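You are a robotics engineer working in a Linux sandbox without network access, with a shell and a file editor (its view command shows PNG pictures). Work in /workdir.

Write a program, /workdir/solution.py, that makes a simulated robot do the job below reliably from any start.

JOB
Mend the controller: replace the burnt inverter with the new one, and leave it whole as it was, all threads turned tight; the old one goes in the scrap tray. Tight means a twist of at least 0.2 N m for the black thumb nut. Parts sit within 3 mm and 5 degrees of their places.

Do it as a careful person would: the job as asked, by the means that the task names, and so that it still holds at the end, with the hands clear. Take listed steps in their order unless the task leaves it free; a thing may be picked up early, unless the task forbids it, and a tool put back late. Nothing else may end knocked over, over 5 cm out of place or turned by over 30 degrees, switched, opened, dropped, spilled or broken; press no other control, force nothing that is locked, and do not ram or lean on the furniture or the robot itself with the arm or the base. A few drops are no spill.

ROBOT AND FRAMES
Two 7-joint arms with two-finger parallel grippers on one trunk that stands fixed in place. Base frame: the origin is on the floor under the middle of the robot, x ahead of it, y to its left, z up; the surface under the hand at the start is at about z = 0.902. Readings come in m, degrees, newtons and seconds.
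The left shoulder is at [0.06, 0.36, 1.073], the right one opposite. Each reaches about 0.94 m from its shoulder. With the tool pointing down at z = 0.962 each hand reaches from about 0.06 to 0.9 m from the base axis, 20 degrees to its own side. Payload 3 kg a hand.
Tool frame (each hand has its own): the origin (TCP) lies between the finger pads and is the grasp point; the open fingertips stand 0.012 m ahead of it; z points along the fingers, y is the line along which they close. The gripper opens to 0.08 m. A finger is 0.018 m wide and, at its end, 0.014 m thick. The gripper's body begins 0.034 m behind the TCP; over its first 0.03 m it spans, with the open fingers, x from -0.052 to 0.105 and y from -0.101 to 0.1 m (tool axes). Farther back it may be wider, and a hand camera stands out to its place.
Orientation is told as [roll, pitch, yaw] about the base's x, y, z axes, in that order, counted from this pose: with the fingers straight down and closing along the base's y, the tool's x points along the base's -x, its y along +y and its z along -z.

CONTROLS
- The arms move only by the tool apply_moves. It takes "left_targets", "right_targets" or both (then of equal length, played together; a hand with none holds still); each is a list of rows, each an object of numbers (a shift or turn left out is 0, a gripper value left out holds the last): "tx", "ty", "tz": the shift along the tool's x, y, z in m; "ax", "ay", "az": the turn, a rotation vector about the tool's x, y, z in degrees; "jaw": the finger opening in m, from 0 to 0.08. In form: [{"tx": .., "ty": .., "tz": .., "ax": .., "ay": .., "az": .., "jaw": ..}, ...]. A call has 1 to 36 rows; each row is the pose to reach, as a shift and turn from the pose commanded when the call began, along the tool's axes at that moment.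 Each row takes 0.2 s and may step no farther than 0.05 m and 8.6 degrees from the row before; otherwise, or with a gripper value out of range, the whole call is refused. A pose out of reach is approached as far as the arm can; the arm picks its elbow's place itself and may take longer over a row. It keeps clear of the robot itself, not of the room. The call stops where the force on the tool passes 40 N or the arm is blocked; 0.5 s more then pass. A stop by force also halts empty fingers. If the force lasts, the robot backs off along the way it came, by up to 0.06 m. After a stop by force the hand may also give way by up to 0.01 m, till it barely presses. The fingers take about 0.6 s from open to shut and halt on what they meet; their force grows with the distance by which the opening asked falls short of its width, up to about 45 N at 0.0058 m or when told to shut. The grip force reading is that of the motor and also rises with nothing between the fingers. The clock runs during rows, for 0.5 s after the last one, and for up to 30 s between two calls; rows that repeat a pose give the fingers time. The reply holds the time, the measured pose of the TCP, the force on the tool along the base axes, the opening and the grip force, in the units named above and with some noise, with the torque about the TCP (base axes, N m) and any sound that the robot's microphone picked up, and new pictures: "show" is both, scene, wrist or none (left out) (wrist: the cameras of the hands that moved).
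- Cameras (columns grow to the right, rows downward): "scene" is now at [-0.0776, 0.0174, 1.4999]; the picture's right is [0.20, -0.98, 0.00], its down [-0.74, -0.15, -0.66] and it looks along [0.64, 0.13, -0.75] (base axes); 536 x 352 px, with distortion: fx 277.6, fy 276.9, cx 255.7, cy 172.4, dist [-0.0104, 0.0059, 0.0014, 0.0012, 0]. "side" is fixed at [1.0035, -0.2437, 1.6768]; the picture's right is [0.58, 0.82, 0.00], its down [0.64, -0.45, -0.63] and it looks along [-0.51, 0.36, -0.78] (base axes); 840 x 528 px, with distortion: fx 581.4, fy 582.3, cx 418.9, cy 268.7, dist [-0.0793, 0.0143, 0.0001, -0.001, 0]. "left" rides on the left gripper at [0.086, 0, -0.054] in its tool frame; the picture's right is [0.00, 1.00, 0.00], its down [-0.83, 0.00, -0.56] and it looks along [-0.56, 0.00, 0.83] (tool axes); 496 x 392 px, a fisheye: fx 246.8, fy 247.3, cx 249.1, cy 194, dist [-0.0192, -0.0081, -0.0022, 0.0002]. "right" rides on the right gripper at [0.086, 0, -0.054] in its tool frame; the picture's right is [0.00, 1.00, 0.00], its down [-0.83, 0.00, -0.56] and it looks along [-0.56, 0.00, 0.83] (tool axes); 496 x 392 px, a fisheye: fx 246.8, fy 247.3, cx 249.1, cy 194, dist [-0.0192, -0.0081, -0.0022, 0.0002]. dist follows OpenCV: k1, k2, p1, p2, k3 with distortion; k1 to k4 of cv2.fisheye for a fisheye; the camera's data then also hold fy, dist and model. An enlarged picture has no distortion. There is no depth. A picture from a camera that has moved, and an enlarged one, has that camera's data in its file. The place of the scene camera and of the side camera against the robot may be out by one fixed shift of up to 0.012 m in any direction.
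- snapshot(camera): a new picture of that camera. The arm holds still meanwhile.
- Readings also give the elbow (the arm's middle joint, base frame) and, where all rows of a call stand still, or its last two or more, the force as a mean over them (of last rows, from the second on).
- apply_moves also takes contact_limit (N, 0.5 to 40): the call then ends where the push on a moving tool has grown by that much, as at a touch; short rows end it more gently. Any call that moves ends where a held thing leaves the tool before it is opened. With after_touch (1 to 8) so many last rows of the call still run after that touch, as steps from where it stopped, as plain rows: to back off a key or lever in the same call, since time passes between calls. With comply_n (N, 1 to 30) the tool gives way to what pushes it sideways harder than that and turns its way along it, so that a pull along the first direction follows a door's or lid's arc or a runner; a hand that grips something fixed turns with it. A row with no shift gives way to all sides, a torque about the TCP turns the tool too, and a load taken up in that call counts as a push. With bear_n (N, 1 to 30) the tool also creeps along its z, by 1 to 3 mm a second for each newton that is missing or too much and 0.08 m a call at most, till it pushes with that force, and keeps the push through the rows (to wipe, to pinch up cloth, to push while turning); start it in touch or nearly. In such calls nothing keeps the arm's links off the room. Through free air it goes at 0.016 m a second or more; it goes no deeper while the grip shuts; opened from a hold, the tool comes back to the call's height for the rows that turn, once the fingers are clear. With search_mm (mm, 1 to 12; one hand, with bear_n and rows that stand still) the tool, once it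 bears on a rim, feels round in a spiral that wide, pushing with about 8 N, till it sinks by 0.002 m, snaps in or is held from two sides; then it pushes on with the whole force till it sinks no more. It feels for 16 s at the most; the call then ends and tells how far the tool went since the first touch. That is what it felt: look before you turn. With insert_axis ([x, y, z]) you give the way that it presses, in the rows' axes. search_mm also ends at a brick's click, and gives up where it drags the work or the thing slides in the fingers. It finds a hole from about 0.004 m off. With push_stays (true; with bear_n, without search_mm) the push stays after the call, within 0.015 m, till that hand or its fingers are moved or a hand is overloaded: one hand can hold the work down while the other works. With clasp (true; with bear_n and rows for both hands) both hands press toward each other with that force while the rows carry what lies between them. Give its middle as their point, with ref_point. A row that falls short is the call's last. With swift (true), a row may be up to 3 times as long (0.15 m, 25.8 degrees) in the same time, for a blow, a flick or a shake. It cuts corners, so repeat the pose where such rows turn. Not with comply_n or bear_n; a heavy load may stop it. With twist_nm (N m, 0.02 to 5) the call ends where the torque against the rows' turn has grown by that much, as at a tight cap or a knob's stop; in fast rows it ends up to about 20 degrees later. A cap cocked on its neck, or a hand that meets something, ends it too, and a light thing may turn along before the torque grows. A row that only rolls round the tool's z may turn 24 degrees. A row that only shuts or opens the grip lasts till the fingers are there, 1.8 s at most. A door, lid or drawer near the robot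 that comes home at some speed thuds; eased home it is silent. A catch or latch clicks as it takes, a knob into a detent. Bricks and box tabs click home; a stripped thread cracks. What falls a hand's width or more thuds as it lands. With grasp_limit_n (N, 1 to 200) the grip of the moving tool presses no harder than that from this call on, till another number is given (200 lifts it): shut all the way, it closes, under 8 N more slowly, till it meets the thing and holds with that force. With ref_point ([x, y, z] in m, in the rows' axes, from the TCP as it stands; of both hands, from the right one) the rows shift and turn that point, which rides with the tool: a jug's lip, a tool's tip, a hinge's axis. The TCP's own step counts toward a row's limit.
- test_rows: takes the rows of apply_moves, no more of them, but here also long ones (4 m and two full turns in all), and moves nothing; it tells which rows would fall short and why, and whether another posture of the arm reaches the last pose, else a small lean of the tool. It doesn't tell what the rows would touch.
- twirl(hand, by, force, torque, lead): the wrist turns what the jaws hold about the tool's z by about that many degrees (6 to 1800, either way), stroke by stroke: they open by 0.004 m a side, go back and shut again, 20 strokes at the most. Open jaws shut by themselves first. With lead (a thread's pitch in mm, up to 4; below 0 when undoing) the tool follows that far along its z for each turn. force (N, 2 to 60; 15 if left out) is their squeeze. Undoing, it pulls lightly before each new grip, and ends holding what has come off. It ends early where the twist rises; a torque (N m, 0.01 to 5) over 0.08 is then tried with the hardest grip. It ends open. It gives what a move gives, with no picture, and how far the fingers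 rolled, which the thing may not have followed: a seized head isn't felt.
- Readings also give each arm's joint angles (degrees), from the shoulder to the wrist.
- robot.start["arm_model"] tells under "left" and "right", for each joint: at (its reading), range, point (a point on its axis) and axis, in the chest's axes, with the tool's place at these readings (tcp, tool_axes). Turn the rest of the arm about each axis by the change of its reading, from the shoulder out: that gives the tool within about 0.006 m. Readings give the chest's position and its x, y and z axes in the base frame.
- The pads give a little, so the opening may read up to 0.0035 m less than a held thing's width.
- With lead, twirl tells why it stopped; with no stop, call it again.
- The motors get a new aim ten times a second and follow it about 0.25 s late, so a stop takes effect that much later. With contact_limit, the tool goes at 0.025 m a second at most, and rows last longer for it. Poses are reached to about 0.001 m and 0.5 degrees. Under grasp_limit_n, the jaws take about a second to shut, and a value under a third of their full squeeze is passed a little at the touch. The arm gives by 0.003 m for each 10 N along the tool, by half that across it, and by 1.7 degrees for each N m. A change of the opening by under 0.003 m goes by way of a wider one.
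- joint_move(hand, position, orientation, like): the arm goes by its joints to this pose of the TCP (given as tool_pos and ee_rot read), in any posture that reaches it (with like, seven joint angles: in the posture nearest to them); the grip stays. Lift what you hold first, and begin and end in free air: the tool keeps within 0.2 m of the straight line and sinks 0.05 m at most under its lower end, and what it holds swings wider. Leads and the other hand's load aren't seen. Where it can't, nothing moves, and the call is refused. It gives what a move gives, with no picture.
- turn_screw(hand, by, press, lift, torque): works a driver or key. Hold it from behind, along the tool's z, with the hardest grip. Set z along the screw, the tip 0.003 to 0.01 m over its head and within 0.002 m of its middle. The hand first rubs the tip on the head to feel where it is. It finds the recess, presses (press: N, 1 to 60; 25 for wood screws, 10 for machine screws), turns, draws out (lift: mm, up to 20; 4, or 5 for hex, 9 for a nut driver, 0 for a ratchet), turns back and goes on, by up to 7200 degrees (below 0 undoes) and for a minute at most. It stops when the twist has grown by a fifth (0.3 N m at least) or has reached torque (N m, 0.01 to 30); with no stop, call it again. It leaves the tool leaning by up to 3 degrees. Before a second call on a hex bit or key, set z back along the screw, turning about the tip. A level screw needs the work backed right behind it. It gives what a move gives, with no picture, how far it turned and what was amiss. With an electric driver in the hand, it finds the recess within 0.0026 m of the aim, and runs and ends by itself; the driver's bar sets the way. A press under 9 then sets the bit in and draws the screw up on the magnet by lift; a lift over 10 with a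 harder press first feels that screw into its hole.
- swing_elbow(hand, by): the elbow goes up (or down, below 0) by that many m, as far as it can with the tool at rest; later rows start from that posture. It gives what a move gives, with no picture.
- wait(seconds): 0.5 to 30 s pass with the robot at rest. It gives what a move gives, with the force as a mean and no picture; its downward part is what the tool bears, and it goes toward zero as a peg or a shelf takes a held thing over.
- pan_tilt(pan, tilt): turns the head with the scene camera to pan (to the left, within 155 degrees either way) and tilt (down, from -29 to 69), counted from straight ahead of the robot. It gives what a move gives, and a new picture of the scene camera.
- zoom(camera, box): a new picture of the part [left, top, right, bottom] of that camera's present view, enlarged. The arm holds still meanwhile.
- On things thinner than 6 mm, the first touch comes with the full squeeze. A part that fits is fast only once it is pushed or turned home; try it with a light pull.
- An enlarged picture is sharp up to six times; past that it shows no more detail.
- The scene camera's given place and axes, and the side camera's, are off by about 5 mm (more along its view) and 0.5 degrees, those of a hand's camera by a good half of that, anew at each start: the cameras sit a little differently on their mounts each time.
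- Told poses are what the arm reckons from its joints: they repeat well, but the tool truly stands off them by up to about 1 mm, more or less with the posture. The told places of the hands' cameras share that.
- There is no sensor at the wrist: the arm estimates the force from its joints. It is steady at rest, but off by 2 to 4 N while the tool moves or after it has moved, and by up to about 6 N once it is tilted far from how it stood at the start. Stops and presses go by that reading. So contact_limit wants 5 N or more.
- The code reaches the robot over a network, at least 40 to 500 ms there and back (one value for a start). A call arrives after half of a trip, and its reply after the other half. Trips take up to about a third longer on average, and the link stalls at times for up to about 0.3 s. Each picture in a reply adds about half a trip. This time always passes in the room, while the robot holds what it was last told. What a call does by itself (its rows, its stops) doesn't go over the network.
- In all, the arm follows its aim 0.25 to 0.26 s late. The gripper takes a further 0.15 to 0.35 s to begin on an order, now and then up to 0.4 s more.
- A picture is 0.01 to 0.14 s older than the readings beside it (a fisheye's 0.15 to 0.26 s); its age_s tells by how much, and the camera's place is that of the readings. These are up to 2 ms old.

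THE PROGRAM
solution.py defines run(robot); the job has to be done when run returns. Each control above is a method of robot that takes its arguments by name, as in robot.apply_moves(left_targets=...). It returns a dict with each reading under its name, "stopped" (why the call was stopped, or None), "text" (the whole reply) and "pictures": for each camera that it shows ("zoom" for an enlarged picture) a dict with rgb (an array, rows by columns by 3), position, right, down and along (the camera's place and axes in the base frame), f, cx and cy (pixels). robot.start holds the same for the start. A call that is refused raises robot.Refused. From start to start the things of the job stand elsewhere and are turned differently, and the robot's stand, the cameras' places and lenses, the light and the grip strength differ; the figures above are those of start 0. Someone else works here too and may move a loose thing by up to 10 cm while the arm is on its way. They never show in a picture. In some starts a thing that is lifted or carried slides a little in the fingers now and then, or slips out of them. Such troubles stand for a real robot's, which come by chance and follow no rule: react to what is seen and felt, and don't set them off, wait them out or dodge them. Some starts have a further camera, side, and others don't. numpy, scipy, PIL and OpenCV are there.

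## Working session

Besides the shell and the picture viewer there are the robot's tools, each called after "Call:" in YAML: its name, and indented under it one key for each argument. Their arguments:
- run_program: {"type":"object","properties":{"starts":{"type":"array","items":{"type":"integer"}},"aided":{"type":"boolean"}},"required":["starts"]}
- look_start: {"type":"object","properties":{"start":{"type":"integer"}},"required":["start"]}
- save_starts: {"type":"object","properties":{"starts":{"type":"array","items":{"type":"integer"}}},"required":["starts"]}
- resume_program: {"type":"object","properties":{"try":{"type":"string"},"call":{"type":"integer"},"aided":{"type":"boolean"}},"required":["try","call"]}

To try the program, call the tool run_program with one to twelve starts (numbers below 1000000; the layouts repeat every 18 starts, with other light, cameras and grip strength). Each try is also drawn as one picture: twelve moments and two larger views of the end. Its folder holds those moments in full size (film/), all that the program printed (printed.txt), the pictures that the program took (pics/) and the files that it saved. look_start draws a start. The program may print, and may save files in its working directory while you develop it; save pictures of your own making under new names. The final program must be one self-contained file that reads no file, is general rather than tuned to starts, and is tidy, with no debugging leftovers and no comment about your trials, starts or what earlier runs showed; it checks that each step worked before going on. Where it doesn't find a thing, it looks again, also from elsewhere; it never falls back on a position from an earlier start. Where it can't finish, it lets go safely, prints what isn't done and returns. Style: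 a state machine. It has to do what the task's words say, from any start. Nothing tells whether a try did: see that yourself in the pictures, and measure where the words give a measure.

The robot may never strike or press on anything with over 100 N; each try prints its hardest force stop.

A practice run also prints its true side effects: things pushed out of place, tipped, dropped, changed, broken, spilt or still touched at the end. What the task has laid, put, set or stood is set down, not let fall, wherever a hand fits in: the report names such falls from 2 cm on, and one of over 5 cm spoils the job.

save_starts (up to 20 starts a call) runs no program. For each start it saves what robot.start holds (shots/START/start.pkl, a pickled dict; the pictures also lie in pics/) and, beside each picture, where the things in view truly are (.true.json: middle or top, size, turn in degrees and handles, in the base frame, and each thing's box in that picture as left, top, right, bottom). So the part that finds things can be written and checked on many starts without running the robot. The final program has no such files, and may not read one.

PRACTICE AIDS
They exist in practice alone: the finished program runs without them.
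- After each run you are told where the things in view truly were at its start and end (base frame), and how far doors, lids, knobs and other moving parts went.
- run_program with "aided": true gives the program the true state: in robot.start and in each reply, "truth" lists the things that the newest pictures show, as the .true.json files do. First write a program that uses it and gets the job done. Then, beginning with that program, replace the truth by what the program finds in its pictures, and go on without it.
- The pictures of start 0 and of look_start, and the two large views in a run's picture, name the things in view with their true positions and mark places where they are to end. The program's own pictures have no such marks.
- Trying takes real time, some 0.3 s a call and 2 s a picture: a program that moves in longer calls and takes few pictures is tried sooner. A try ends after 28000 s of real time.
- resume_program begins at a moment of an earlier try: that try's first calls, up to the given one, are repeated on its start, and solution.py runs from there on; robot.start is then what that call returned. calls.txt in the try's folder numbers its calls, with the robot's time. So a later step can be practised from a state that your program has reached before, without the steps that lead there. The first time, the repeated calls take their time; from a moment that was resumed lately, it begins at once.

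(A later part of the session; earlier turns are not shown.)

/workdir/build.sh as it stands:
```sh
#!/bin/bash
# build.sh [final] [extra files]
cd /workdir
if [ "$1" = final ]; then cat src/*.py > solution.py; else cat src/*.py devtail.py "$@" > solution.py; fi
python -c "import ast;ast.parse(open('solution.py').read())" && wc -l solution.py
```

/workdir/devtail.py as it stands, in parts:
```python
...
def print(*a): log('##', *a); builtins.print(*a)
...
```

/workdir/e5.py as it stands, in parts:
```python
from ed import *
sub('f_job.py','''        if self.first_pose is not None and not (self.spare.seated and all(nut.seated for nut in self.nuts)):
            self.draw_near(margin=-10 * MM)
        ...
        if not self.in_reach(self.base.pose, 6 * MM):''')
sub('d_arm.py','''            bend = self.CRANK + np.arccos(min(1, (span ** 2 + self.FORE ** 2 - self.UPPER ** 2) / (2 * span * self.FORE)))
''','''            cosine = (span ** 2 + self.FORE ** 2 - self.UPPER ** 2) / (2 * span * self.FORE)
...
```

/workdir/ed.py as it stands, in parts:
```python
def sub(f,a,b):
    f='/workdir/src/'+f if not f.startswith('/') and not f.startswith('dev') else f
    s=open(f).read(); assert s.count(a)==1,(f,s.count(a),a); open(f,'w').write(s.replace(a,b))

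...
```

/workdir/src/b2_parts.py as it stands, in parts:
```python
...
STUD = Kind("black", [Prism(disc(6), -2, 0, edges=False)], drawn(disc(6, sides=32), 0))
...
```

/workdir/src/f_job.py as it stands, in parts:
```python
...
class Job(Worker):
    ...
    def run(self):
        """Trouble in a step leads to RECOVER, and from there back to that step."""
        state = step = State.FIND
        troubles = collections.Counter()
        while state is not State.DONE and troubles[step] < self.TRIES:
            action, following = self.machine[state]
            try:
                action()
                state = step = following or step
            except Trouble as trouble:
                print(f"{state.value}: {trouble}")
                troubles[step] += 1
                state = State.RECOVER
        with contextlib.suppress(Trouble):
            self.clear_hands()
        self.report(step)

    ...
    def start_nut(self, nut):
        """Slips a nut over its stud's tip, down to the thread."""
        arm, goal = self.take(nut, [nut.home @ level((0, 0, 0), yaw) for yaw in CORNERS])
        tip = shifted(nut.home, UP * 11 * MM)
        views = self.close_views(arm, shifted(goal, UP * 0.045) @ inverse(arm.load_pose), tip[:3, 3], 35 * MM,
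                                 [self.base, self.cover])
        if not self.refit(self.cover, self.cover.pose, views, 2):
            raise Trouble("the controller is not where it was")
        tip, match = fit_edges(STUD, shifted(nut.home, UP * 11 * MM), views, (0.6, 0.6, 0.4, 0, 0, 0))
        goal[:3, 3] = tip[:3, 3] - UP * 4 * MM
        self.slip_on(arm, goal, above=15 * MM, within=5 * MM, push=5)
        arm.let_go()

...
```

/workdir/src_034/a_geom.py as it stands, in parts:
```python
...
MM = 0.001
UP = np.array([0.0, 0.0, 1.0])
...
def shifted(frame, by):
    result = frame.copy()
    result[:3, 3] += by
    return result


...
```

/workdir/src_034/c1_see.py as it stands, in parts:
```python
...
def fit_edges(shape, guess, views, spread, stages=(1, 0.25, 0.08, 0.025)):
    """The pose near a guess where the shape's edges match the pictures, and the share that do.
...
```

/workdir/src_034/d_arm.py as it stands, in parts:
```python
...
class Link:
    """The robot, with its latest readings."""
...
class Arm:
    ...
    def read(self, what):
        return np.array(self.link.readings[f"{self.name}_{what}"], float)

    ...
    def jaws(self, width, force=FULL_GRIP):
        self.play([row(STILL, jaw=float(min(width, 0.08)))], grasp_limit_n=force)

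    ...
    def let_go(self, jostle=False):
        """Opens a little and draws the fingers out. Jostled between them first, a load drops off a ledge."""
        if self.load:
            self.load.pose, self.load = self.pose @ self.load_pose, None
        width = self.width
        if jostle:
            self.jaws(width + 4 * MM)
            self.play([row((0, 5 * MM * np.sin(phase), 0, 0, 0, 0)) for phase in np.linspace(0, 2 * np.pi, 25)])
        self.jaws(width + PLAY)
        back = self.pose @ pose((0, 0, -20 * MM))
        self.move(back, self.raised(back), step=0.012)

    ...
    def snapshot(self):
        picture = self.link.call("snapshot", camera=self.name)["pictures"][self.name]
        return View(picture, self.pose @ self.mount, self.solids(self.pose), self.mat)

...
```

```bash
cd /workdir && for f in runs/0{21,24,25,26,27,28,29,32,33,34}*/log.txt; do awk -v f=$f '/STATE plug/{p=1} /STATE put the cover/{p=0} p&&/seize/{w=$0; sub(/.* w/,"",w); sub(/ .*/,"",w); s=1; snap=0} p&&/snap/{snap=1} /touch/{dz=$NF} p&&s&&/let_go/{s=0; if(!snap&&w+0<45){g=1; l=$0; sub(/.* t/,"",l); sub(/\).*/,"",l)}} p&&/##/{s=0} p&&g&&/label same|##|seize/{g=0; print f, "w" w, "lean" l, "dz" dz, ($0~/##/?"LOST":"ok")}' $f; done 2>/dev/null | sed 's/runs.//;s/.log.txt//' | paste - - ; head -3 runs/034_start128/calls.txt;  grep -E "\b7[12][0-9]\.[0-9]" runs/034_start128/calls.txt | cut -c1-200
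```

```text
021_start16 w37.2 lean19.4 dz3.5 ok	021_start35 w37.2 lean20.0 dz4.9 ok
021_start35 w37.2 lean0.7 dz3.7 ok	021_start35 w37.2 lean0.7 dz3.6 ok
021_start35 w37.2 lean0.6 dz3.6 LOST	021_start35 w37.5 lean11.7 dz3.5 ok
021_start35 w37.5 lean11.7 dz3.5 ok	021_start35 w37.5 lean11.8 dz3.6 ok
021_start35 w37.5 lean12.6 dz3.8 LOST	021_start35 w37.2 lean11.6 dz3.9 ok
021_start35 w37.5 lean1.5 dz3.9 ok	021_start35 w37.5 lean1.5 dz3.7 ok
021_start35 w37.5 lean0.8 dz3.6 LOST	021_start35 w37.5 lean11.5 dz3.6 ok
021_start35 w37.5 lean11.9 dz3.8 ok	021_start35 w37.5 lean11.6 dz3.5 ok
021_start35 w37.5 lean12.0 dz3.8 LOST	021_start35 w37.2 lean11.7 dz3.4 ok
021_start35 w37.5 lean1.2 dz3.7 ok	021_start35 w37.2 lean1.0 dz3.8 ok
021_start35 w37.2 lean1.4 dz3.7 LOST	024_start42 w37.2 lean19.6 dz3.2 ok
024_start48 w15.6 lean50.8 dz3.6 ok	024_start53 w37.2 lean40.7 dz4.9 ok
024_start53 w37.2 lean62.7 dz4.0 ok	029_start109 w15.5 lean47.7 dz2.6 ok
029_start110 w15.4 lean30.5 dz3.9 ok	029_start120 w15.5 lean49.3 dz2.9 ok
029_start124 w15.6 lean29.4 dz2.6 ok	029_start125 w37.2 lean41.9 dz4.4 ok
029_start125 w37.2 lean60.9 dz3.0 ok	032_start55 w15.5 lean50.0 dz3.6 ok
033_start138 w15.6 lean48.8 dz3.5 ok	034_start127 w15.6 lean48.2 dz2.6 ok
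034_start128 w15.6 lean30.6 dz3.7 LOST	034_start128 w37.2 lean63.4 dz3.3 ok
1 5.3 s apply_moves
2 5.8 s zoom
3 6.5 s zoom
235 710.4 s zoom
236 716.4 s apply_moves
237 719.8 s apply_moves
238 721.8 s apply_moves
239 725.1 s apply_moves
240 728.6 s apply_moves
```

```bash
cd /workdir && python - <<'EOF'
from ed import *
sub('f_job.py','tip, match = fit_edges(STUD, shifted(nut.home, UP * 11 * MM), views,','tip, _ = fit_edges(STUD, tip, views,')
EOF
cat > top.py <<'EOF'
def run(robot):
    link=Link(robot); link.readings.setdefault('arm_model',None)
    def show(tag):
        r=robot.snapshot(camera='right'); w=robot.wait(seconds=0.5)
        t=[t for t in r['truth'] if t['name']=='inverter']; t=min(t,key=lambda t:t['centre'][0])
        builtins.print(tag,t['centre'],t['yaw'],t['tilt'],w['right_tool_pos'],w['right_ee_rot'],w['right_width'],w['right_wrist_force'],w['right_joint angles'])
    show('touch')
    robot.apply_moves(right_targets=[dict(jaw=0.0286)],grasp_limit_n=200); show('open')
    robot.apply_moves(right_targets=[dict(tz=-.01),dict(tz=-.02)]); show('back')
EOF
./build.sh top.py
```

```text
1871 solution.py
```

Call:
resume_program:
  try: "034_start128"
  call: 237
  aided: true

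```text
start 128: the program ran to its end; ended at 730 s after 8 calls; force stops 0; side effects: mc driver1 is still touched; picture: runs/035_start128/film.png
truly, at the start (base frame, m): motor controller base middle [0.643, 0.003, 0.95], turned -79.0 degrees; inverter middle [0.822, -0.002, 0.923], turned -25.0 degrees; blue controller cover middle [0.643, 0.003, 0.953], turned -79.0 degrees; black thumb nut middle [0.631, 0.062, 0.987], turned -79.0 degrees; black thumb nut middle [0.654, -0.056, 0.987], turned -79.0 degrees; scrap top [0.71, -0.215, 0.906], turned -90.0 degrees; spares holder middle [0.7, 0.19, 0.909], turned -90.0 degrees; scrap tray middle [0.71, -0.215, 0.919], turned -90.0 degrees; parts scale middle [0.698, -0.45, 0.911], turned -90.0 degrees; parts scale tare button middle [0.612, -0.505, 0.921], slid to -0.0 (shut 0.0, open 0.002); safety goggles middle [0.898, 0.15, 0.939], turned -70.0 degrees
truly, at the end (base frame, m): motor controller base middle [0.643, 0.001, 0.95], turned -79.0 degrees; inverter middle [0.639, 0.021, 0.949], turned -79.0 degrees; inverter middle [0.546, 0.03, 0.923], turned 0.0 degrees; blue controller cover middle [0.59, -0.261, 0.929], turned -90.0 degrees; black thumb nut middle [0.589, 0.2, 0.909], turned 120.0 degrees; black thumb nut middle [0.559, -0.1, 0.909], turned -119.0 degrees; scrap top [0.71, -0.215, 0.906], turned -90.0 degrees; spares holder middle [0.7, 0.19, 0.909], turned -90.0 degrees; left rework bench drawer middle [0.696, -0.071, 0.778], slid to 0.0 (shut 0.0, open 0.415); scrap tray middle [0.71, -0.215, 0.919], turned -90.0 degrees; safety goggles middle [0.898, 0.15, 0.939], turned -70.0 degrees; pliers middle [0.942, -0.105, 0.91], turned -60.0 degrees
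truly, parts that move: parts scale tare button slides from 0 (shut) to 2 (open) mm: -0 at the start, -0 to -0 on the way, -0 at the end; left rework bench drawer slides from 0 (shut) to 415 (open) mm: 0 at the start, 0 to 0 on the way, 0 at the end
touch [0.55, 0.03, 0.923] -1.0 0 [0.5501, 0.0244, 0.9394] [-0.4, -30.6, 89.5] 0.0156 [-0.5, -2.1, 0.3] [0.7, 20.7, 36.1, 122.6, 30.9, 25.6, -82.6]
open [0.547, 0.03, 0.923] -1.0 9 [0.5501, 0.0244, 0.9394] [-0.4, -30.6, 89.5] 0.0286 [-0.5, -2.3, 0.2] [0.7, 20.7, 36.1, 122.6, 30.9, 25.6, -82.6]
back [0.546, 0.03, 0.923] 0.0 9 [0.5493, 0.0143, 0.9566] [-0.4, -30.6, 89.5] 0.0286 [-0.8, -2.7, 0.1] [-1.0, 17.6, 36.8, 123.5, 32.1, 28.0, -83.2]
```

```bash
cd /workdir && python - <<'EOF'
s=open('top.py').read()
s=s.replace("    show('touch')\n","    robot.apply_moves(right_targets=[dict(jaw=0.0188)],grasp_limit_n=200)\n")
open('top.py','w').write(s)
EOF
./build.sh top.py
```

```text
1871 solution.py
```

Call:
resume_program:
  try: "034_start128"
  call: 237
  aided: true

```text
start 128: the program ran to its end; ended at 729 s after 7 calls; force stops 0; side effects: none; picture: runs/036_start128/film.png
truly, at the start (base frame, m): motor controller base middle [0.643, 0.003, 0.95], turned -79.0 degrees; inverter middle [0.822, -0.002, 0.923], turned -25.0 degrees; blue controller cover middle [0.643, 0.003, 0.953], turned -79.0 degrees; black thumb nut middle [0.631, 0.062, 0.987], turned -79.0 degrees; black thumb nut middle [0.654, -0.056, 0.987], turned -79.0 degrees; scrap top [0.71, -0.215, 0.906], turned -90.0 degrees; spares holder middle [0.7, 0.19, 0.909], turned -90.0 degrees; scrap tray middle [0.71, -0.215, 0.919], turned -90.0 degrees; parts scale middle [0.698, -0.45, 0.911], turned -90.0 degrees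; parts scale tare button middle [0.612, -0.505, 0.921], slid to -0.0 (shut 0.0, open 0.002); safety goggles middle [0.898, 0.15, 0.939], turned -70.0 degrees
truly, at the end (base frame, m): motor controller base middle [0.643, 0.001, 0.95], turned -79.0 degrees; inverter middle [0.639, 0.021, 0.949], turned -79.0 degrees; inverter middle [0.55, 0.03, 0.923], turned -1.0 degrees; blue controller cover middle [0.59, -0.261, 0.929], turned -90.0 degrees; black thumb nut middle [0.589, 0.2, 0.909], turned 120.0 degrees; black thumb nut middle [0.559, -0.1, 0.909], turned -119.0 degrees; burnt inverter middle [0.711, -0.194, 0.927], turned -90.0 degrees; scrap top [0.71, -0.215, 0.906], turned -90.0 degrees; spares holder middle [0.7, 0.19, 0.909], turned -90.0 degrees; left rework bench drawer middle [0.696, -0.071, 0.778], slid to 0.0 (shut 0.0, open 0.415); scrap tray middle [0.71, -0.215, 0.919], turned -90.0 degrees; safety goggles middle [0.898, 0.15, 0.939], turned -70.0 degrees; pliers middle [0.942, -0.105, 0.91], turned -60.0 degrees
truly, parts that move: parts scale tare button slides from 0 (shut) to 2 (open) mm: -0 at the start, -0 to -0 on the way, -0 at the end; left rework bench drawer slides from 0 (shut) to 415 (open) mm: 0 at the start, 0 to 0 on the way, 0 at the end
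open [0.55, 0.03, 0.923] -1.0 0 [0.5501, 0.0244, 0.9394] [-0.4, -30.6, 89.5] 0.0286 [-0.4, -2.3, 0.2] [0.7, 20.7, 36.1, 122.6, 30.9, 25.6, -82.6]
back [0.55, 0.03, 0.923] -1.0 0 [0.5493, 0.0143, 0.9564] [-0.4, -30.6, 89.5] 0.0286 [-0.2, -3.5, 0.4] [-1.0, 17.7, 36.8, 123.5, 32.1, 28.0, -83.3]
```

```bash
cd /workdir && python - <<'EOF'
from ed import *
sub('d_arm.py','''        """Opens a little and draws the fingers out. Jostled between them first, a load drops off a ledge."""
''','''        """Opens in two stages, so that the load settles between the fingers, and draws them out.

        Jostled between the fingers, a load drops off a ledge that it has caught on.
        """
''')
sub('d_arm.py','''        if jostle:
            self.jaws(width + 4 * MM)
''','''        self.jaws(width + (4 if jostle else 3.3) * MM)
        if jostle:
''')
sub('f_job.py','''            except Trouble as trouble:
                print(''','''            except (Trouble, ValueError, cv2.error) as trouble:      # the latter two: nothing usable in a picture
                print(''')
EOF
./build.sh final; awk 'length>120' solution.py; rm -rf src_037; cp -r src src_037
```

```text
1795 solution.py
```

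Call:
run_program:
  starts: [216,217,218,219,222,225,227,228,232,233]
  aided: false

```text
start 216: the program ran to its end; ended at 1066 s after 524 calls; force stops 0; side effects: none; picture: runs/037_start216/film.png
truly, at the start (base frame, m): motor controller base middle [0.6, 0.05, 0.95], turned -98.0 degrees; inverter middle [0.696, 0.091, 0.923], turned -119.0 degrees; blue controller cover middle [0.6, 0.05, 0.953], turned -98.0 degrees; black thumb nut middle [0.608, 0.11, 0.987], turned -98.0 degrees; black thumb nut middle [0.592, -0.009, 0.987], turned -98.0 degrees; scrap top [0.707, -0.143, 0.906], turned 160.0 degrees; scrap tray middle [0.707, -0.143, 0.919], turned 160.0 degrees; spares holder middle [0.7, 0.19, 0.909], turned -90.0 degrees; parts scale middle [0.698, -0.45, 0.911], turned -90.0 degrees; safety goggles middle [0.898, 0.15, 0.939], turned -70.0 degrees; parts scale tare button middle [0.612, -0.505, 0.921], slid to -0.0 (shut 0.0, open 0.002); pliers middle [0.942, -0.105, 0.91], turned -60.0 degrees
truly, at the end (base frame, m): motor controller base middle [0.601, 0.049, 0.95], turned -99.0 degrees; inverter middle [0.598, 0.03, 0.949], turned -99.0 degrees; blue controller cover middle [0.601, 0.05, 0.953], turned -99.0 degrees; black thumb nut middle [0.61, 0.109, 0.987], turned 37.0 degrees; black thumb nut middle [0.591, -0.01, 0.987], turned -144.0 degrees; burnt inverter middle [0.707, -0.141, 0.927], turned -90.0 degrees; scrap top [0.707, -0.143, 0.906], turned 160.0 degrees; parts scale tare button middle [0.612, -0.505, 0.921], slid to -0.0 (shut 0.0, open 0.002); parts scale middle [0.698, -0.45, 0.911], turned -90.0 degrees; spares holder middle [0.7, 0.19, 0.909], turned -90.0 degrees; scrap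 tray middle [0.707, -0.143, 0.919], turned 160.0 degrees
truly, parts that move: parts scale tare button slides from 0 (shut) to 2 (open) mm: -0 at the start, -0 to -0 on the way, -0 at the end; left rework bench drawer slides from 0 (shut) to 415 (open) mm: 0 at the start, 0 to 0 on the way, 0 at the end
The controller is mended.

start 217: the program ran to its end; ended at 1337 s after 659 calls; force stops 0; side effects: none; picture: runs/037_start217/film.png
truly, at the start (base frame, m): motor controller base middle [0.672, 0.001, 0.95], turned -125.0 degrees; inverter middle [0.74, 0.14, 0.923], turned -100.0 degrees; blue controller cover middle [0.672, 0.001, 0.953], turned -125.0 degrees; black thumb nut middle [0.706, 0.05, 0.987], turned -125.0 degrees; black thumb nut middle [0.638, -0.048, 0.987], turned -125.0 degrees; scrap top [0.71, -0.215, 0.906], turned -90.0 degrees; spares holder middle [0.7, 0.19, 0.909], turned -90.0 degrees; scrap tray middle [0.71, -0.215, 0.919], turned -90.0 degrees; parts scale middle [0.698, -0.45, 0.911], turned -90.0 degrees; safety goggles middle [0.898, 0.15, 0.939], turned -70.0 degrees; parts scale tare button middle [0.612, -0.505, 0.921], slid to -0.0 (shut 0.0, open 0.002)
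truly, at the end (base frame, m): motor controller base middle [0.677, -0.018, 0.95], turned -107.0 degrees; inverter middle [0.671, -0.037, 0.949], turned -106.0 degrees; blue controller cover middle [0.676, -0.018, 0.953], turned -107.0 degrees; black thumb nut middle [0.694, 0.04, 0.987], turned -2.0 degrees; black thumb nut middle [0.66, -0.075, 0.987], turned -55.0 degrees; burnt inverter middle [0.71, -0.194, 0.927], turned -90.0 degrees; scrap top [0.71, -0.215, 0.906], turned -90.0 degrees; parts scale tare button middle [0.612, -0.505, 0.921], slid to -0.0 (shut 0.0, open 0.002); parts scale middle [0.698, -0.45, 0.911], turned -90.0 degrees; scrap tray middle [0.71, -0.215, 0.919], turned -90.0 degrees; spares holder middle [0.7, 0.19, 0.909], turned -90.0 degrees
truly, parts that move: parts scale tare button slides from 0 (shut) to 2 (open) mm: -0 at the start, -0 to -0 on the way, -0 at the end; left rework bench drawer slides from 0 (shut) to 415 (open) mm: 0 at the start, 0 to 0 on the way, 0 at the end
take the nuts off: stopped in row 22 (left hand): the held thing left the tool; the commanded pose is now the measured one
take the nuts off: the nut is not where it was
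The controller is mended.

start 218: the program ran to its end; ended at 1074 s after 533 calls; force stops 0; side effects: none; picture: runs/037_start218/film.png
truly, at the start (base frame, m): motor controller base middle [0.643, 0.003, 0.95], turned -79.0 degrees; inverter middle [0.822, -0.002, 0.923], turned -25.0 degrees; blue controller cover middle [0.643, 0.003, 0.953], turned -79.0 degrees; black thumb nut middle [0.631, 0.062, 0.987], turned -79.0 degrees; black thumb nut middle [0.654, -0.056, 0.987], turned -79.0 degrees; scrap top [0.71, -0.215, 0.906], turned -90.0 degrees; scrap tray middle [0.71, -0.215, 0.919], turned -90.0 degrees; spares holder middle [0.7, 0.19, 0.909], turned -90.0 degrees; parts scale middle [0.698, -0.45, 0.911], turned -90.0 degrees; parts scale tare button middle [0.612, -0.505, 0.921], slid to -0.0 (shut 0.0, open 0.002); pliers middle [0.942, -0.105, 0.91], turned -60.0 degrees; left rework bench drawer middle [0.696, -0.071, 0.778], slid to 0.0 (shut 0.0, open 0.415); safety goggles middle [0.898, 0.15, 0.939], turned -70.0 degrees
truly, at the end (base frame, m): motor controller base middle [0.642, 0.002, 0.95], turned -81.0 degrees; inverter middle [0.646, -0.018, 0.949], turned -80.0 degrees; blue controller cover middle [0.642, 0.002, 0.953], turned -81.0 degrees; black thumb nut middle [0.632, 0.061, 0.987], turned 95.0 degrees; black thumb nut middle [0.652, -0.057, 0.987], turned -66.0 degrees; burnt inverter middle [0.71, -0.195, 0.927], turned -90.0 degrees; scrap top [0.71, -0.215, 0.906], turned -90.0 degrees; parts scale tare button middle [0.612, -0.505, 0.921], slid to -0.0 (shut 0.0, open 0.002); parts scale middle [0.698, -0.45, 0.911], turned -90.0 degrees; scrap tray middle [0.71, -0.215, 0.919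], turned -90.0 degrees; spares holder middle [0.7, 0.19, 0.909], turned -90.0 degrees
truly, parts that move: parts scale tare button slides from 0 (shut) to 2 (open) mm: -0 at the start, -0 to -0 on the way, -0 at the end; left rework bench drawer slides from 0 (shut) to 415 (open) mm: 0 at the start, 0 to 0 on the way, 0 at the end
The controller is mended.

start 219: the program ran to its end; ended at 1282 s after 683 calls; force stops 0; side effects: none; picture: runs/037_start219/film.png
truly, at the start (base frame, m): motor controller base middle [0.645, 0.021, 0.95], turned -88.0 degrees; inverter middle [0.748, 0.122, 0.923], turned 38.0 degrees; blue controller cover middle [0.645, 0.021, 0.953], turned -88.0 degrees; black thumb nut middle [0.643, 0.08, 0.987], turned -88.0 degrees; black thumb nut middle [0.648, -0.039, 0.987], turned -88.0 degrees; scrap top [0.71, -0.215, 0.906], turned -90.0 degrees; scrap tray middle [0.71, -0.215, 0.919], turned -90.0 degrees; parts scale middle [0.698, -0.45, 0.911], turned -90.0 degrees; parts scale tare button middle [0.612, -0.505, 0.921], slid to -0.0 (shut 0.0, open 0.002); spares holder middle [0.7, 0.19, 0.909], turned -90.0 degrees
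truly, at the end (base frame, m): motor controller base middle [0.643, 0.021, 0.95], turned -89.0 degrees; inverter middle [0.644, 0.001, 0.949], turned -89.0 degrees; blue controller cover middle [0.644, 0.021, 0.953], turned -89.0 degrees; black thumb nut middle [0.643, 0.081, 0.987], turned 91.0 degrees; black thumb nut middle [0.644, -0.039, 0.987], turned 46.0 degrees; burnt inverter middle [0.711, -0.194, 0.927], turned -90.0 degrees; scrap top [0.71, -0.215, 0.906], turned -90.0 degrees; parts scale tare button middle [0.612, -0.505, 0.921], slid to -0.0 (shut 0.0, open 0.002); parts scale middle [0.698, -0.45, 0.911], turned -90.0 degrees; scrap tray middle [0.71, -0.215, 0.919], turned -90.0 degrees; spares holder middle [0.7, 0.19, 0.909], turned -90.0 degrees
truly, parts that move: parts scale tare button slides from 0 (shut) to 2 (open) mm: -0 at the start, -0 to -0 on the way, -0 at the end; left rework bench drawer slides from 0 (shut) to 415 (open) mm: 0 at the start, 0 to 0 on the way, 0 at the end
do the nuts up tight: the thumb nut slipped out of the fingers
do the nuts up tight: the fingers did not close on the thumb nut
The controller is mended.

start 222: the program ran to its end; ended at 1196 s after 581 calls; force stops 0; side effects: none; picture: runs/037_start222/film.png
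truly, at the start (base frame, m): motor controller base middle [0.692, 0.047, 0.95], turned -92.0 degrees; inverter middle [0.781, -0.02, 0.923], turned -23.0 degrees; blue controller cover middle [0.692, 0.047, 0.953], turned -92.0 degrees; black thumb nut middle [0.694, 0.107, 0.987], turned -92.0 degrees; black thumb nut middle [0.689, -0.013, 0.987], turned -92.0 degrees; scrap top [0.71, -0.165, 0.906], turned -90.0 degrees; parts scale tare button middle [0.612, -0.455, 0.921], slid to -0.0 (shut 0.0, open 0.002); spares holder middle [0.7, 0.24, 0.909], turned -90.0 degrees; parts scale middle [0.698, -0.4, 0.911], turned -90.0 degrees; scrap tray middle [0.71, -0.165, 0.919], turned -90.0 degrees; safety goggles middle [0.898, 0.2, 0.939], turned -70.0 degrees
truly, at the end (base frame, m): motor controller base middle [0.691, 0.047, 0.95], turned -94.0 degrees; inverter middle [0.69, 0.027, 0.949], turned -94.0 degrees; blue controller cover middle [0.691, 0.047, 0.953], turned -94.0 degrees; black thumb nut middle [0.695, 0.107, 0.987], turned 17.0 degrees; black thumb nut middle [0.687, -0.013, 0.987], turned 40.0 degrees; burnt inverter middle [0.709, -0.144, 0.927], turned -89.0 degrees; scrap top [0.71, -0.165, 0.906], turned -90.0 degrees; parts scale tare button middle [0.612, -0.455, 0.921], slid to -0.0 (shut 0.0, open 0.002); parts scale middle [0.698, -0.4, 0.911], turned -90.0 degrees; spares holder middle [0.7, 0.24, 0.909], turned -90.0 degrees; scrap tray middle [0.71, -0.165, 0.919], turned -90.0 degrees
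truly, parts that move: parts scale tare button slides from 0 (shut) to 2 (open) mm: -0 at the start, -0 to -0 on the way, -0 at the end; left rework bench drawer slides from 0 (shut) to 415 (open) mm: 0 at the start, 0 to 0 on the way, 0 at the end
take the nuts off: the thumb nut slipped out of the fingers
do the nuts up tight: the thumb nut slipped out of the fingers
The controller is mended.

start 225: the program ran to its end; ended at 1215 s after 551 calls; force stops 0; side effects: none; picture: runs/037_start225/film.png
truly, at the start (base frame, m): motor controller base middle [0.741, -0.114, 0.95], turned -91.0 degrees; inverter middle [0.659, -0.048, 0.923], turned -19.0 degrees; blue controller cover middle [0.741, -0.114, 0.953], turned -91.0 degrees; black thumb nut middle [0.742, -0.054, 0.987], turned -91.0 degrees; black thumb nut middle [0.74, -0.174, 0.987], turned -91.0 degrees; scrap top [0.76, -0.315, 0.906], turned -90.0 degrees; scrap tray middle [0.76, -0.315, 0.919], turned -90.0 degrees; spares holder middle [0.75, 0.09, 0.909], turned -90.0 degrees
truly, at the end (base frame, m): motor controller base middle [0.741, -0.111, 0.95], turned -92.0 degrees; inverter middle [0.74, -0.131, 0.949], turned -92.0 degrees; blue controller cover middle [0.741, -0.111, 0.953], turned -92.0 degrees; black thumb nut middle [0.742, -0.051, 0.987], turned -74.0 degrees; black thumb nut middle [0.739, -0.171, 0.987], turned -31.0 degrees; burnt inverter middle [0.76, -0.293, 0.927], turned -90.0 degrees; scrap top [0.76, -0.315, 0.906], turned -90.0 degrees; scrap tray middle [0.76, -0.315, 0.919], turned -90.0 degrees; parts scale tare button middle [0.662, -0.605, 0.921], slid to -0.0 (shut 0.0, open 0.002)
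truly, parts that move: left rework bench drawer slides from 0 (shut) to 415 (open) mm: 0 at the start, 0 to 0 on the way, 0 at the end; parts scale tare button slides from 0 (shut) to 2 (open) mm: -0 at the start, -0 to -0 on the way, -0 at the end
The controller is mended.

start 227: the program ran to its end; ended at 1312 s after 669 calls; force stops 0; side effects: none; picture: runs/037_start227/film.png
truly, at the start (base frame, m): motor controller base middle [0.663, -0.001, 0.95], turned -65.0 degrees; inverter middle [0.618, 0.145, 0.923], turned -121.0 degrees; blue controller cover middle [0.663, -0.001, 0.953], turned -65.0 degrees; black thumb nut middle [0.638, 0.054, 0.987], turned -65.0 degrees; black thumb nut middle [0.689, -0.055, 0.987], turned -65.0 degrees; scrap top [0.71, -0.215, 0.906], turned -90.0 degrees; scrap tray middle [0.71, -0.215, 0.919], turned -90.0 degrees; spares holder middle [0.7, 0.19, 0.909], turned -90.0 degrees; parts scale middle [0.698, -0.45, 0.911], turned -90.0 degrees; parts scale tare button middle [0.612, -0.505, 0.921], slid to -0.0 (shut 0.0, open 0.002)
truly, at the end (base frame, m): motor controller base middle [0.662, -0.001, 0.95], turned -67.0 degrees; inverter middle [0.67, -0.02, 0.949], turned -67.0 degrees; blue controller cover middle [0.662, -0.001, 0.953], turned -67.0 degrees; black thumb nut middle [0.639, 0.054, 0.987], turned -21.0 degrees; black thumb nut middle [0.686, -0.057, 0.987], turned -22.0 degrees; burnt inverter middle [0.71, -0.194, 0.927], turned -61.0 degrees; scrap top [0.71, -0.215, 0.906], turned -90.0 degrees; parts scale tare button middle [0.612, -0.505, 0.921], slid to -0.0 (shut 0.0, open 0.002); parts scale middle [0.698, -0.45, 0.911], turned -90.0 degrees; scrap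 tray middle [0.71, -0.215, 0.919], turned -90.0 degrees; spares holder middle [0.7, 0.19, 0.909], turned -90.0 degrees
truly, parts that move: parts scale tare button slides from 0 (shut) to 2 (open) mm: -0 at the start, -0 to -0 on the way, -0 at the end; left rework bench drawer slides from 0 (shut) to 415 (open) mm: 0 at the start, 0 to 0 on the way, 0 at the end
take the nuts off: the thumb nut slipped out of the fingers
take the cover off: the cover slipped out of the fingers
do the nuts up tight: the fingers did not close on the thumb nut
The controller is mended.

start 228: the program ran to its end; ended at 1100 s after 560 calls; force stops 0; side effects: none; picture: runs/037_start228/film.png
truly, at the start (base frame, m): motor controller base middle [0.664, 0.041, 0.95], turned -91.0 degrees; inverter middle [0.83, -0.005, 0.923], turned -65.0 degrees; blue controller cover middle [0.664, 0.041, 0.953], turned -91.0 degrees; black thumb nut middle [0.665, 0.101, 0.987], turned -91.0 degrees; black thumb nut middle [0.663, -0.019, 0.987], turned -91.0 degrees; scrap top [0.715, -0.134, 0.906], turned 0.0 degrees; spares holder middle [0.7, 0.19, 0.909], turned -90.0 degrees; scrap tray middle [0.715, -0.134, 0.919], turned 0.0 degrees; safety goggles middle [0.898, 0.15, 0.939], turned -70.0 degrees; parts scale middle [0.698, -0.45, 0.911], turned -90.0 degrees; parts scale tare button middle [0.612, -0.505, 0.921], slid to -0.0 (shut 0.0, open 0.002)
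truly, at the end (base frame, m): motor controller base middle [0.665, 0.039, 0.95], turned -93.0 degrees; inverter middle [0.664, 0.019, 0.949], turned -93.0 degrees; blue controller cover middle [0.665, 0.039, 0.953], turned -93.0 degrees; black thumb nut middle [0.668, 0.099, 0.987], turned 48.0 degrees; black thumb nut middle [0.662, -0.02, 0.987], turned 46.0 degrees; burnt inverter middle [0.715, -0.132, 0.927], turned -90.0 degrees; scrap top [0.715, -0.134, 0.906], turned 0.0 degrees; parts scale tare button middle [0.612, -0.505, 0.921], slid to -0.0 (shut 0.0, open 0.002); parts scale middle [0.698, -0.45, 0.911], turned -90.0 degrees; spares holder middle [0.7, 0.19, 0.909], turned -90.0 degrees
truly, parts that move: parts scale tare button slides from 0 (shut) to 2 (open) mm: -0 at the start, -0 to -0 on the way, -0 at the end; left rework bench drawer slides from 0 (shut) to 415 (open) mm: 0 at the start, 0 to 0 on the way, 0 at the end
The controller is mended.

start 232: the program ran to its end; ended at 1038 s after 495 calls; force stops 0; side effects: none; picture: runs/037_start232/film.png
truly, at the start (base frame, m): motor controller base middle [0.651, 0.136, 0.95], turned -109.0 degrees; inverter middle [0.841, 0.101, 0.923], turned 118.0 degrees; blue controller cover middle [0.651, 0.136, 0.953], turned -109.0 degrees; black thumb nut middle [0.67, 0.192, 0.987], turned -109.0 degrees; black thumb nut middle [0.631, 0.079, 0.987], turned -109.0 degrees; scrap top [0.71, -0.115, 0.906], turned -90.0 degrees; scrap tray middle [0.71, -0.115, 0.919], turned -90.0 degrees; spares holder middle [0.7, 0.29, 0.909], turned -90.0 degrees; parts scale middle [0.698, -0.35, 0.911], turned -90.0 degrees; safety goggles middle [0.898, 0.25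, 0.939], turned -70.0 degrees; parts scale tare button middle [0.612, -0.405, 0.921], slid to -0.0 (shut 0.0, open 0.002)
truly, at the end (base frame, m): motor controller base middle [0.65, 0.135, 0.95], turned -110.0 degrees; inverter middle [0.643, 0.116, 0.949], turned -110.0 degrees; blue controller cover middle [0.65, 0.135, 0.953], turned -110.0 degrees; black thumb nut middle [0.671, 0.191, 0.987], turned 4.0 degrees; black thumb nut middle [0.629, 0.079, 0.987], turned 32.0 degrees; burnt inverter middle [0.711, -0.094, 0.927], turned -120.0 degrees; scrap top [0.71, -0.115, 0.906], turned -90.0 degrees; parts scale tare button middle [0.612, -0.405, 0.921], slid to -0.0 (shut 0.0, open 0.002); parts scale middle [0.698, -0.35, 0.911], turned -90.0 degrees; spares holder middle [0.7, 0.29, 0.909], turned -90.0 degrees
truly, parts that move: parts scale tare button slides from 0 (shut) to 2 (open) mm: -0 at the start, -0 to -0 on the way, -0 at the end; left rework bench drawer slides from 0 (shut) to 415 (open) mm: 0 at the start, 0 to 0 on the way, 0 at the end
The controller is mended.

start 233: the program ran to its end; ended at 1575 s after 652 calls; force stops 0; side effects: none; picture: runs/037_start233/film.png
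truly, at the start (base frame, m): motor controller base middle [0.652, 0.008, 0.95], turned -49.0 degrees; inverter middle [0.632, 0.197, 0.91], turned -46.0 degrees; blue controller cover middle [0.652, 0.008, 0.953], turned -49.0 degrees; black thumb nut middle [0.612, 0.053, 0.987], turned -49.0 degrees; black thumb nut middle [0.691, -0.037, 0.987], turned -49.0 degrees; scrap top [0.71, -0.215, 0.906], turned -90.0 degrees; spares holder middle [0.7, 0.19, 0.909], turned -90.0 degrees; safety goggles middle [0.898, 0.15, 0.939], turned -70.0 degrees; scrap tray middle [0.71, -0.215, 0.919], turned -90.0 degrees
truly, at the end (base frame, m): motor controller base middle [0.653, 0.007, 0.95], turned -51.0 degrees; inverter middle [0.64, 0.022, 0.949], turned -51.0 degrees; inverter middle [0.665, -0.009, 0.949], turned -52.0 degrees; blue controller cover middle [0.653, 0.007, 0.953], turned -51.0 degrees; black thumb nut middle [0.615, 0.054, 0.987], turned 116.0 degrees; black thumb nut middle [0.69, -0.04, 0.987], turned 1.0 degrees; burnt inverter middle [0.709, -0.194, 0.927], turned -61.0 degrees; scrap top [0.71, -0.215, 0.906], turned -90.0 degrees; parts scale tare button middle [0.612, -0.505, 0.921], slid to -0.0 (shut 0.0, open 0.002); parts scale middle [0.698, -0.45, 0.911], turned -90.0 degrees; scrap tray middle [0.71, -0.215, 0.919], turned -90.0 degrees; spares holder middle [0.7, 0.19, 0.909], turned -90.0 degrees
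truly, parts that move: parts scale tare button slides from 0 (shut) to 2 (open) mm: -0 at the start, -0 to -0 on the way, -0 at the end; left rework bench drawer slides from 0 (shut) to 415 (open) mm: 0 at the start, 0 to 0 on the way, 0 at the end
plug the new inverter in: the new inverter is not where it was
The controller is mended.
```

View /workdir/runs/037_start217/film.png

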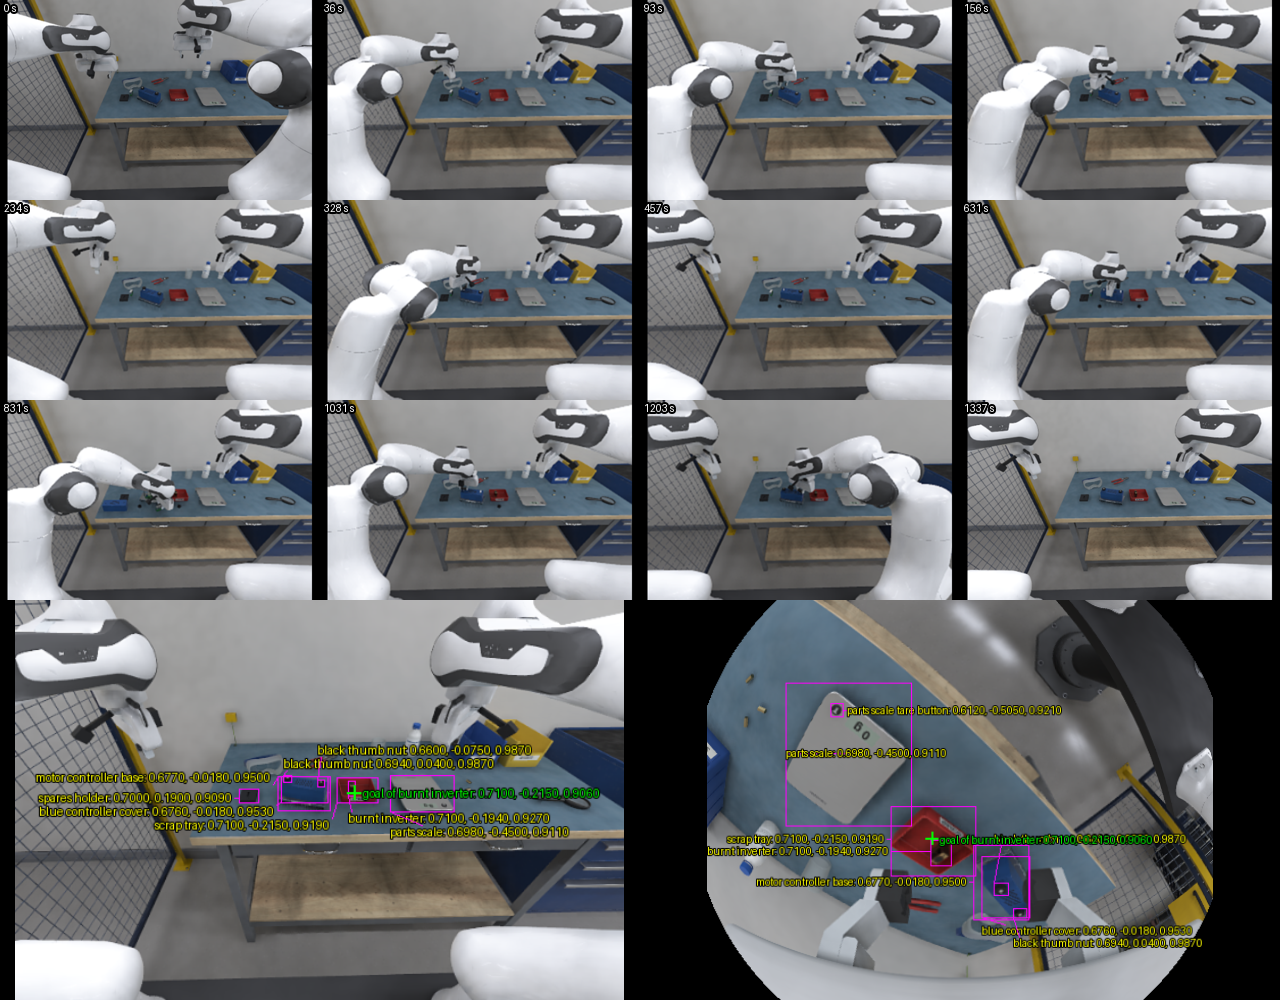

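```bash
cd /workdir; cp solution.py final_037.py; sed -n 1,190p runs/037_start217/calls.txt | awk '{printf "%s:%s:%s ", $1,$2,substr($4,1,2)} END{print ""}'; ls runs/037_start217/pics | grep png | head -70 | tr '\n' ' '
```

```text
1:5.1:ap 2:5.2:zo 3:5.4:zo 4:5.7:sn 5:10.8:ap 6:11.0:zo 7:11.2:zo 8:11.5:sn 9:14.2:ap 10:14.3:sn 11:17.1:ap 12:17.2:sn 13:19.9:ap 14:23.1:ap 15:23.3:zo 16:25.0:ap 17:25.2:zo 18:29.7:ap 19:33.8:ap 20:33.9:zo 21:35.6:ap 22:35.8:zo 23:62.3:ap 24:66.0:ap 25:66.1:zo 26:67.9:ap 27:68.0:zo 28:71.7:ap 29:75.6:ap 30:75.7:zo 31:77.4:ap 32:77.6:zo 33:81.0:ap 34:87.1:ap 35:87.2:zo 36:89.0:ap 37:89.1:zo 38:91.8:ap 39:93.0:ap 40:95.3:ap 41:96.6:ap 42:97.8:ap 43:99.1:ap 44:100.5:wa 45:101.8:ap 46:103.2:wa 47:104.5:ap 48:105.9:wa 49:107.1:ap 50:108.6:wa 51:109.8:ap 52:113.5:ap 53:114.5:ap 54:120.0:ap 55:126.8:ap 56:134.2:ap 57:141.4:ap 58:148.8:ap 59:155.9:ap 60:163.1:ap 61:170.2:ap 62:177.5:ap 63:185.0:ap 64:192.0:ap 65:193.4:ap 66:193.6:zo 67:196.6:ap 68:198.2:ap 69:205.4:ap 70:207.6:ap 71:208.9:ap 72:210.6:ap 73:214.8:ap 74:216.5:ap 75:217.9:sw 76:221.5:ap 77:221.7:sn 78:225.4:ap 79:225.5:sn 80:228.3:ap 81:228.5:sn 82:231.3:ap 83:231.4:sn 84:233.7:ap 85:237.0:ap 86:237.1:zo 87:238.9:ap 88:239.0:zo 89:242.0:ap 90:242.2:zo 91:243.9:ap 92:244.0:zo 93:247.4:ap 94:247.6:zo 95:249.3:ap 96:249.4:zo 97:252.9:ap 98:256.6:ap 99:256.7:zo 100:258.4:ap 101:258.6:zo 102:261.7:ap 103:265.6:ap 104:265.7:zo 105:267.5:ap 106:267.6:zo 107:270.9:ap 108:277.3:ap 109:277.5:zo 110:279.2:ap 111:279.3:zo 112:281.8:ap 113:283.0:ap 114:285.3:ap 115:286.5:ap 116:287.8:ap 117:289.0:ap 118:290.5:wa 119:291.7:ap 120:293.1:wa 121:294.4:ap 122:295.8:wa 123:297.1:ap 124:298.5:wa 125:299.8:ap 126:303.4:ap 127:304.5:ap 128:311.1:ap 129:318.9:ap 130:326.4:ap 131:327.8:ap 132:327.9:zo 133:330.9:ap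 134:332.3:ap 135:339.7:ap 136:346.5:ap 137:347.9:ap 138:348.0:zo 139:351.6:ap 140:351.7:zo 141:353.2:ap 142:354.7:ap 143:358.1:ap 144:358.2:zo 145:363.6:ap 146:366.4:ap 147:367.8:ap 148:369.0:ap 149:372.1:ap 150:373.7:ap 151:373.9:zo 152:375.6:ap 153:375.7:zo 154:379.2:ap 155:383.7:ap 156:383.8:zo 157:385.6:ap 158:385.7:zo 159:387.2:ap 160:388.0:ap 161:389.7:ap 162:394.1:ap 163:396.1:ap 164:397.7:sw 165:401.3:ap 166:401.4:sn 167:405.2:ap 168:405.3:sn 169:408.1:ap 170:408.2:sn 171:410.9:ap 172:411.1:sn 173:413.4:ap 174:416.9:ap 175:417.0:zo 176:418.8:ap 177:418.9:zo 178:423.0:ap 179:427.1:ap 180:427.2:zo 181:428.9:ap 182:429.1:zo 183:432.8:ap 184:432.9:zo 185:434.6:ap 186:434.8:zo 187:438.3:ap 188:442.4:ap 189:442.5:zo 190:444.2:ap 
000_left.png 000_right.png 000_scene.png 000_side.png 003_zoom.png 004_zoom.png 005_left.png 008_zoom.png 009_zoom.png 010_right.png 012_left.png 015_right.png 019_zoom.png 021_zoom.png 025_zoom.png 028_zoom.png 032_zoom.png 035_zoom.png 039_zoom.png 041_zoom.png 046_zoom.png 048_zoom.png 088_zoom.png 102_left.png 104_right.png 106_left.png 108_right.png 112_zoom.png 114_zoom.png 116_zoom.png 118_zoom.png 121_zoom.png 123_zoom.png 126_zoom.png 128_zoom.png 132_zoom.png 134_zoom.png 138_zoom.png 140_zoom.png 164_zoom.png 171_zoom.png 173_zoom.png 177_zoom.png 185_zoom.png 187_zoom.png 190_zoom.png 192_zoom.png 201_left.png 203_right.png 206_left.png 208_right.png 211_zoom.png 213_zoom.png 216_zoom.png 218_zoom.png 221_zoom.png 223_zoom.png 226_zoom.png 228_zoom.png 230_zoom.png 232_zoom.png 234_zoom.png 236_zoom.png 240_zoom.png 242_zoom.png 245_zoom.png 247_zoom.png 280_zoom.png 282_zoom.png 287_zoom.png 
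```

```bash
cd /workdir && cat mont.py | head -20; python - <<'EOF'
import cv2,numpy as np
d='runs/037_start217/pics/'
ims=[cv2.putText(cv2.resize(cv2.imread(d+n+'_zoom.png'),(380,380)),n,(5,20),0,.7,(0,255,255),2) for n in '048 088 140 164 171 173 192 213'.split()]
cv2.imwrite('v/m.png',np.vstack([np.hstack(ims[:4]),np.hstack(ims[4:])]))
EOF
```

```text
import sys
from PIL import Image, ImageDraw
out=sys.argv[1]; cols=int(sys.argv[2]); w=int(sys.argv[3]); fs=sys.argv[4:]
ims=[Image.open(f).convert('RGB') for f in fs]
h=max(int(i.height*w/i.width) for i in ims)
M=Image.new('RGB',(w*cols,h*((len(ims)+cols-1)//cols)))
for k,i in enumerate(ims):
    j=i.resize((w,int(i.height*w/i.width)),Image.LANCZOS); ImageDraw.Draw(j).text((2,2),'/'.join(fs[k].split('/')[-3:]).replace('pics/',''),fill=(255,255,0))
    M.paste(j,(w*(k%cols),h*(k//cols)))
M.save(out)
```

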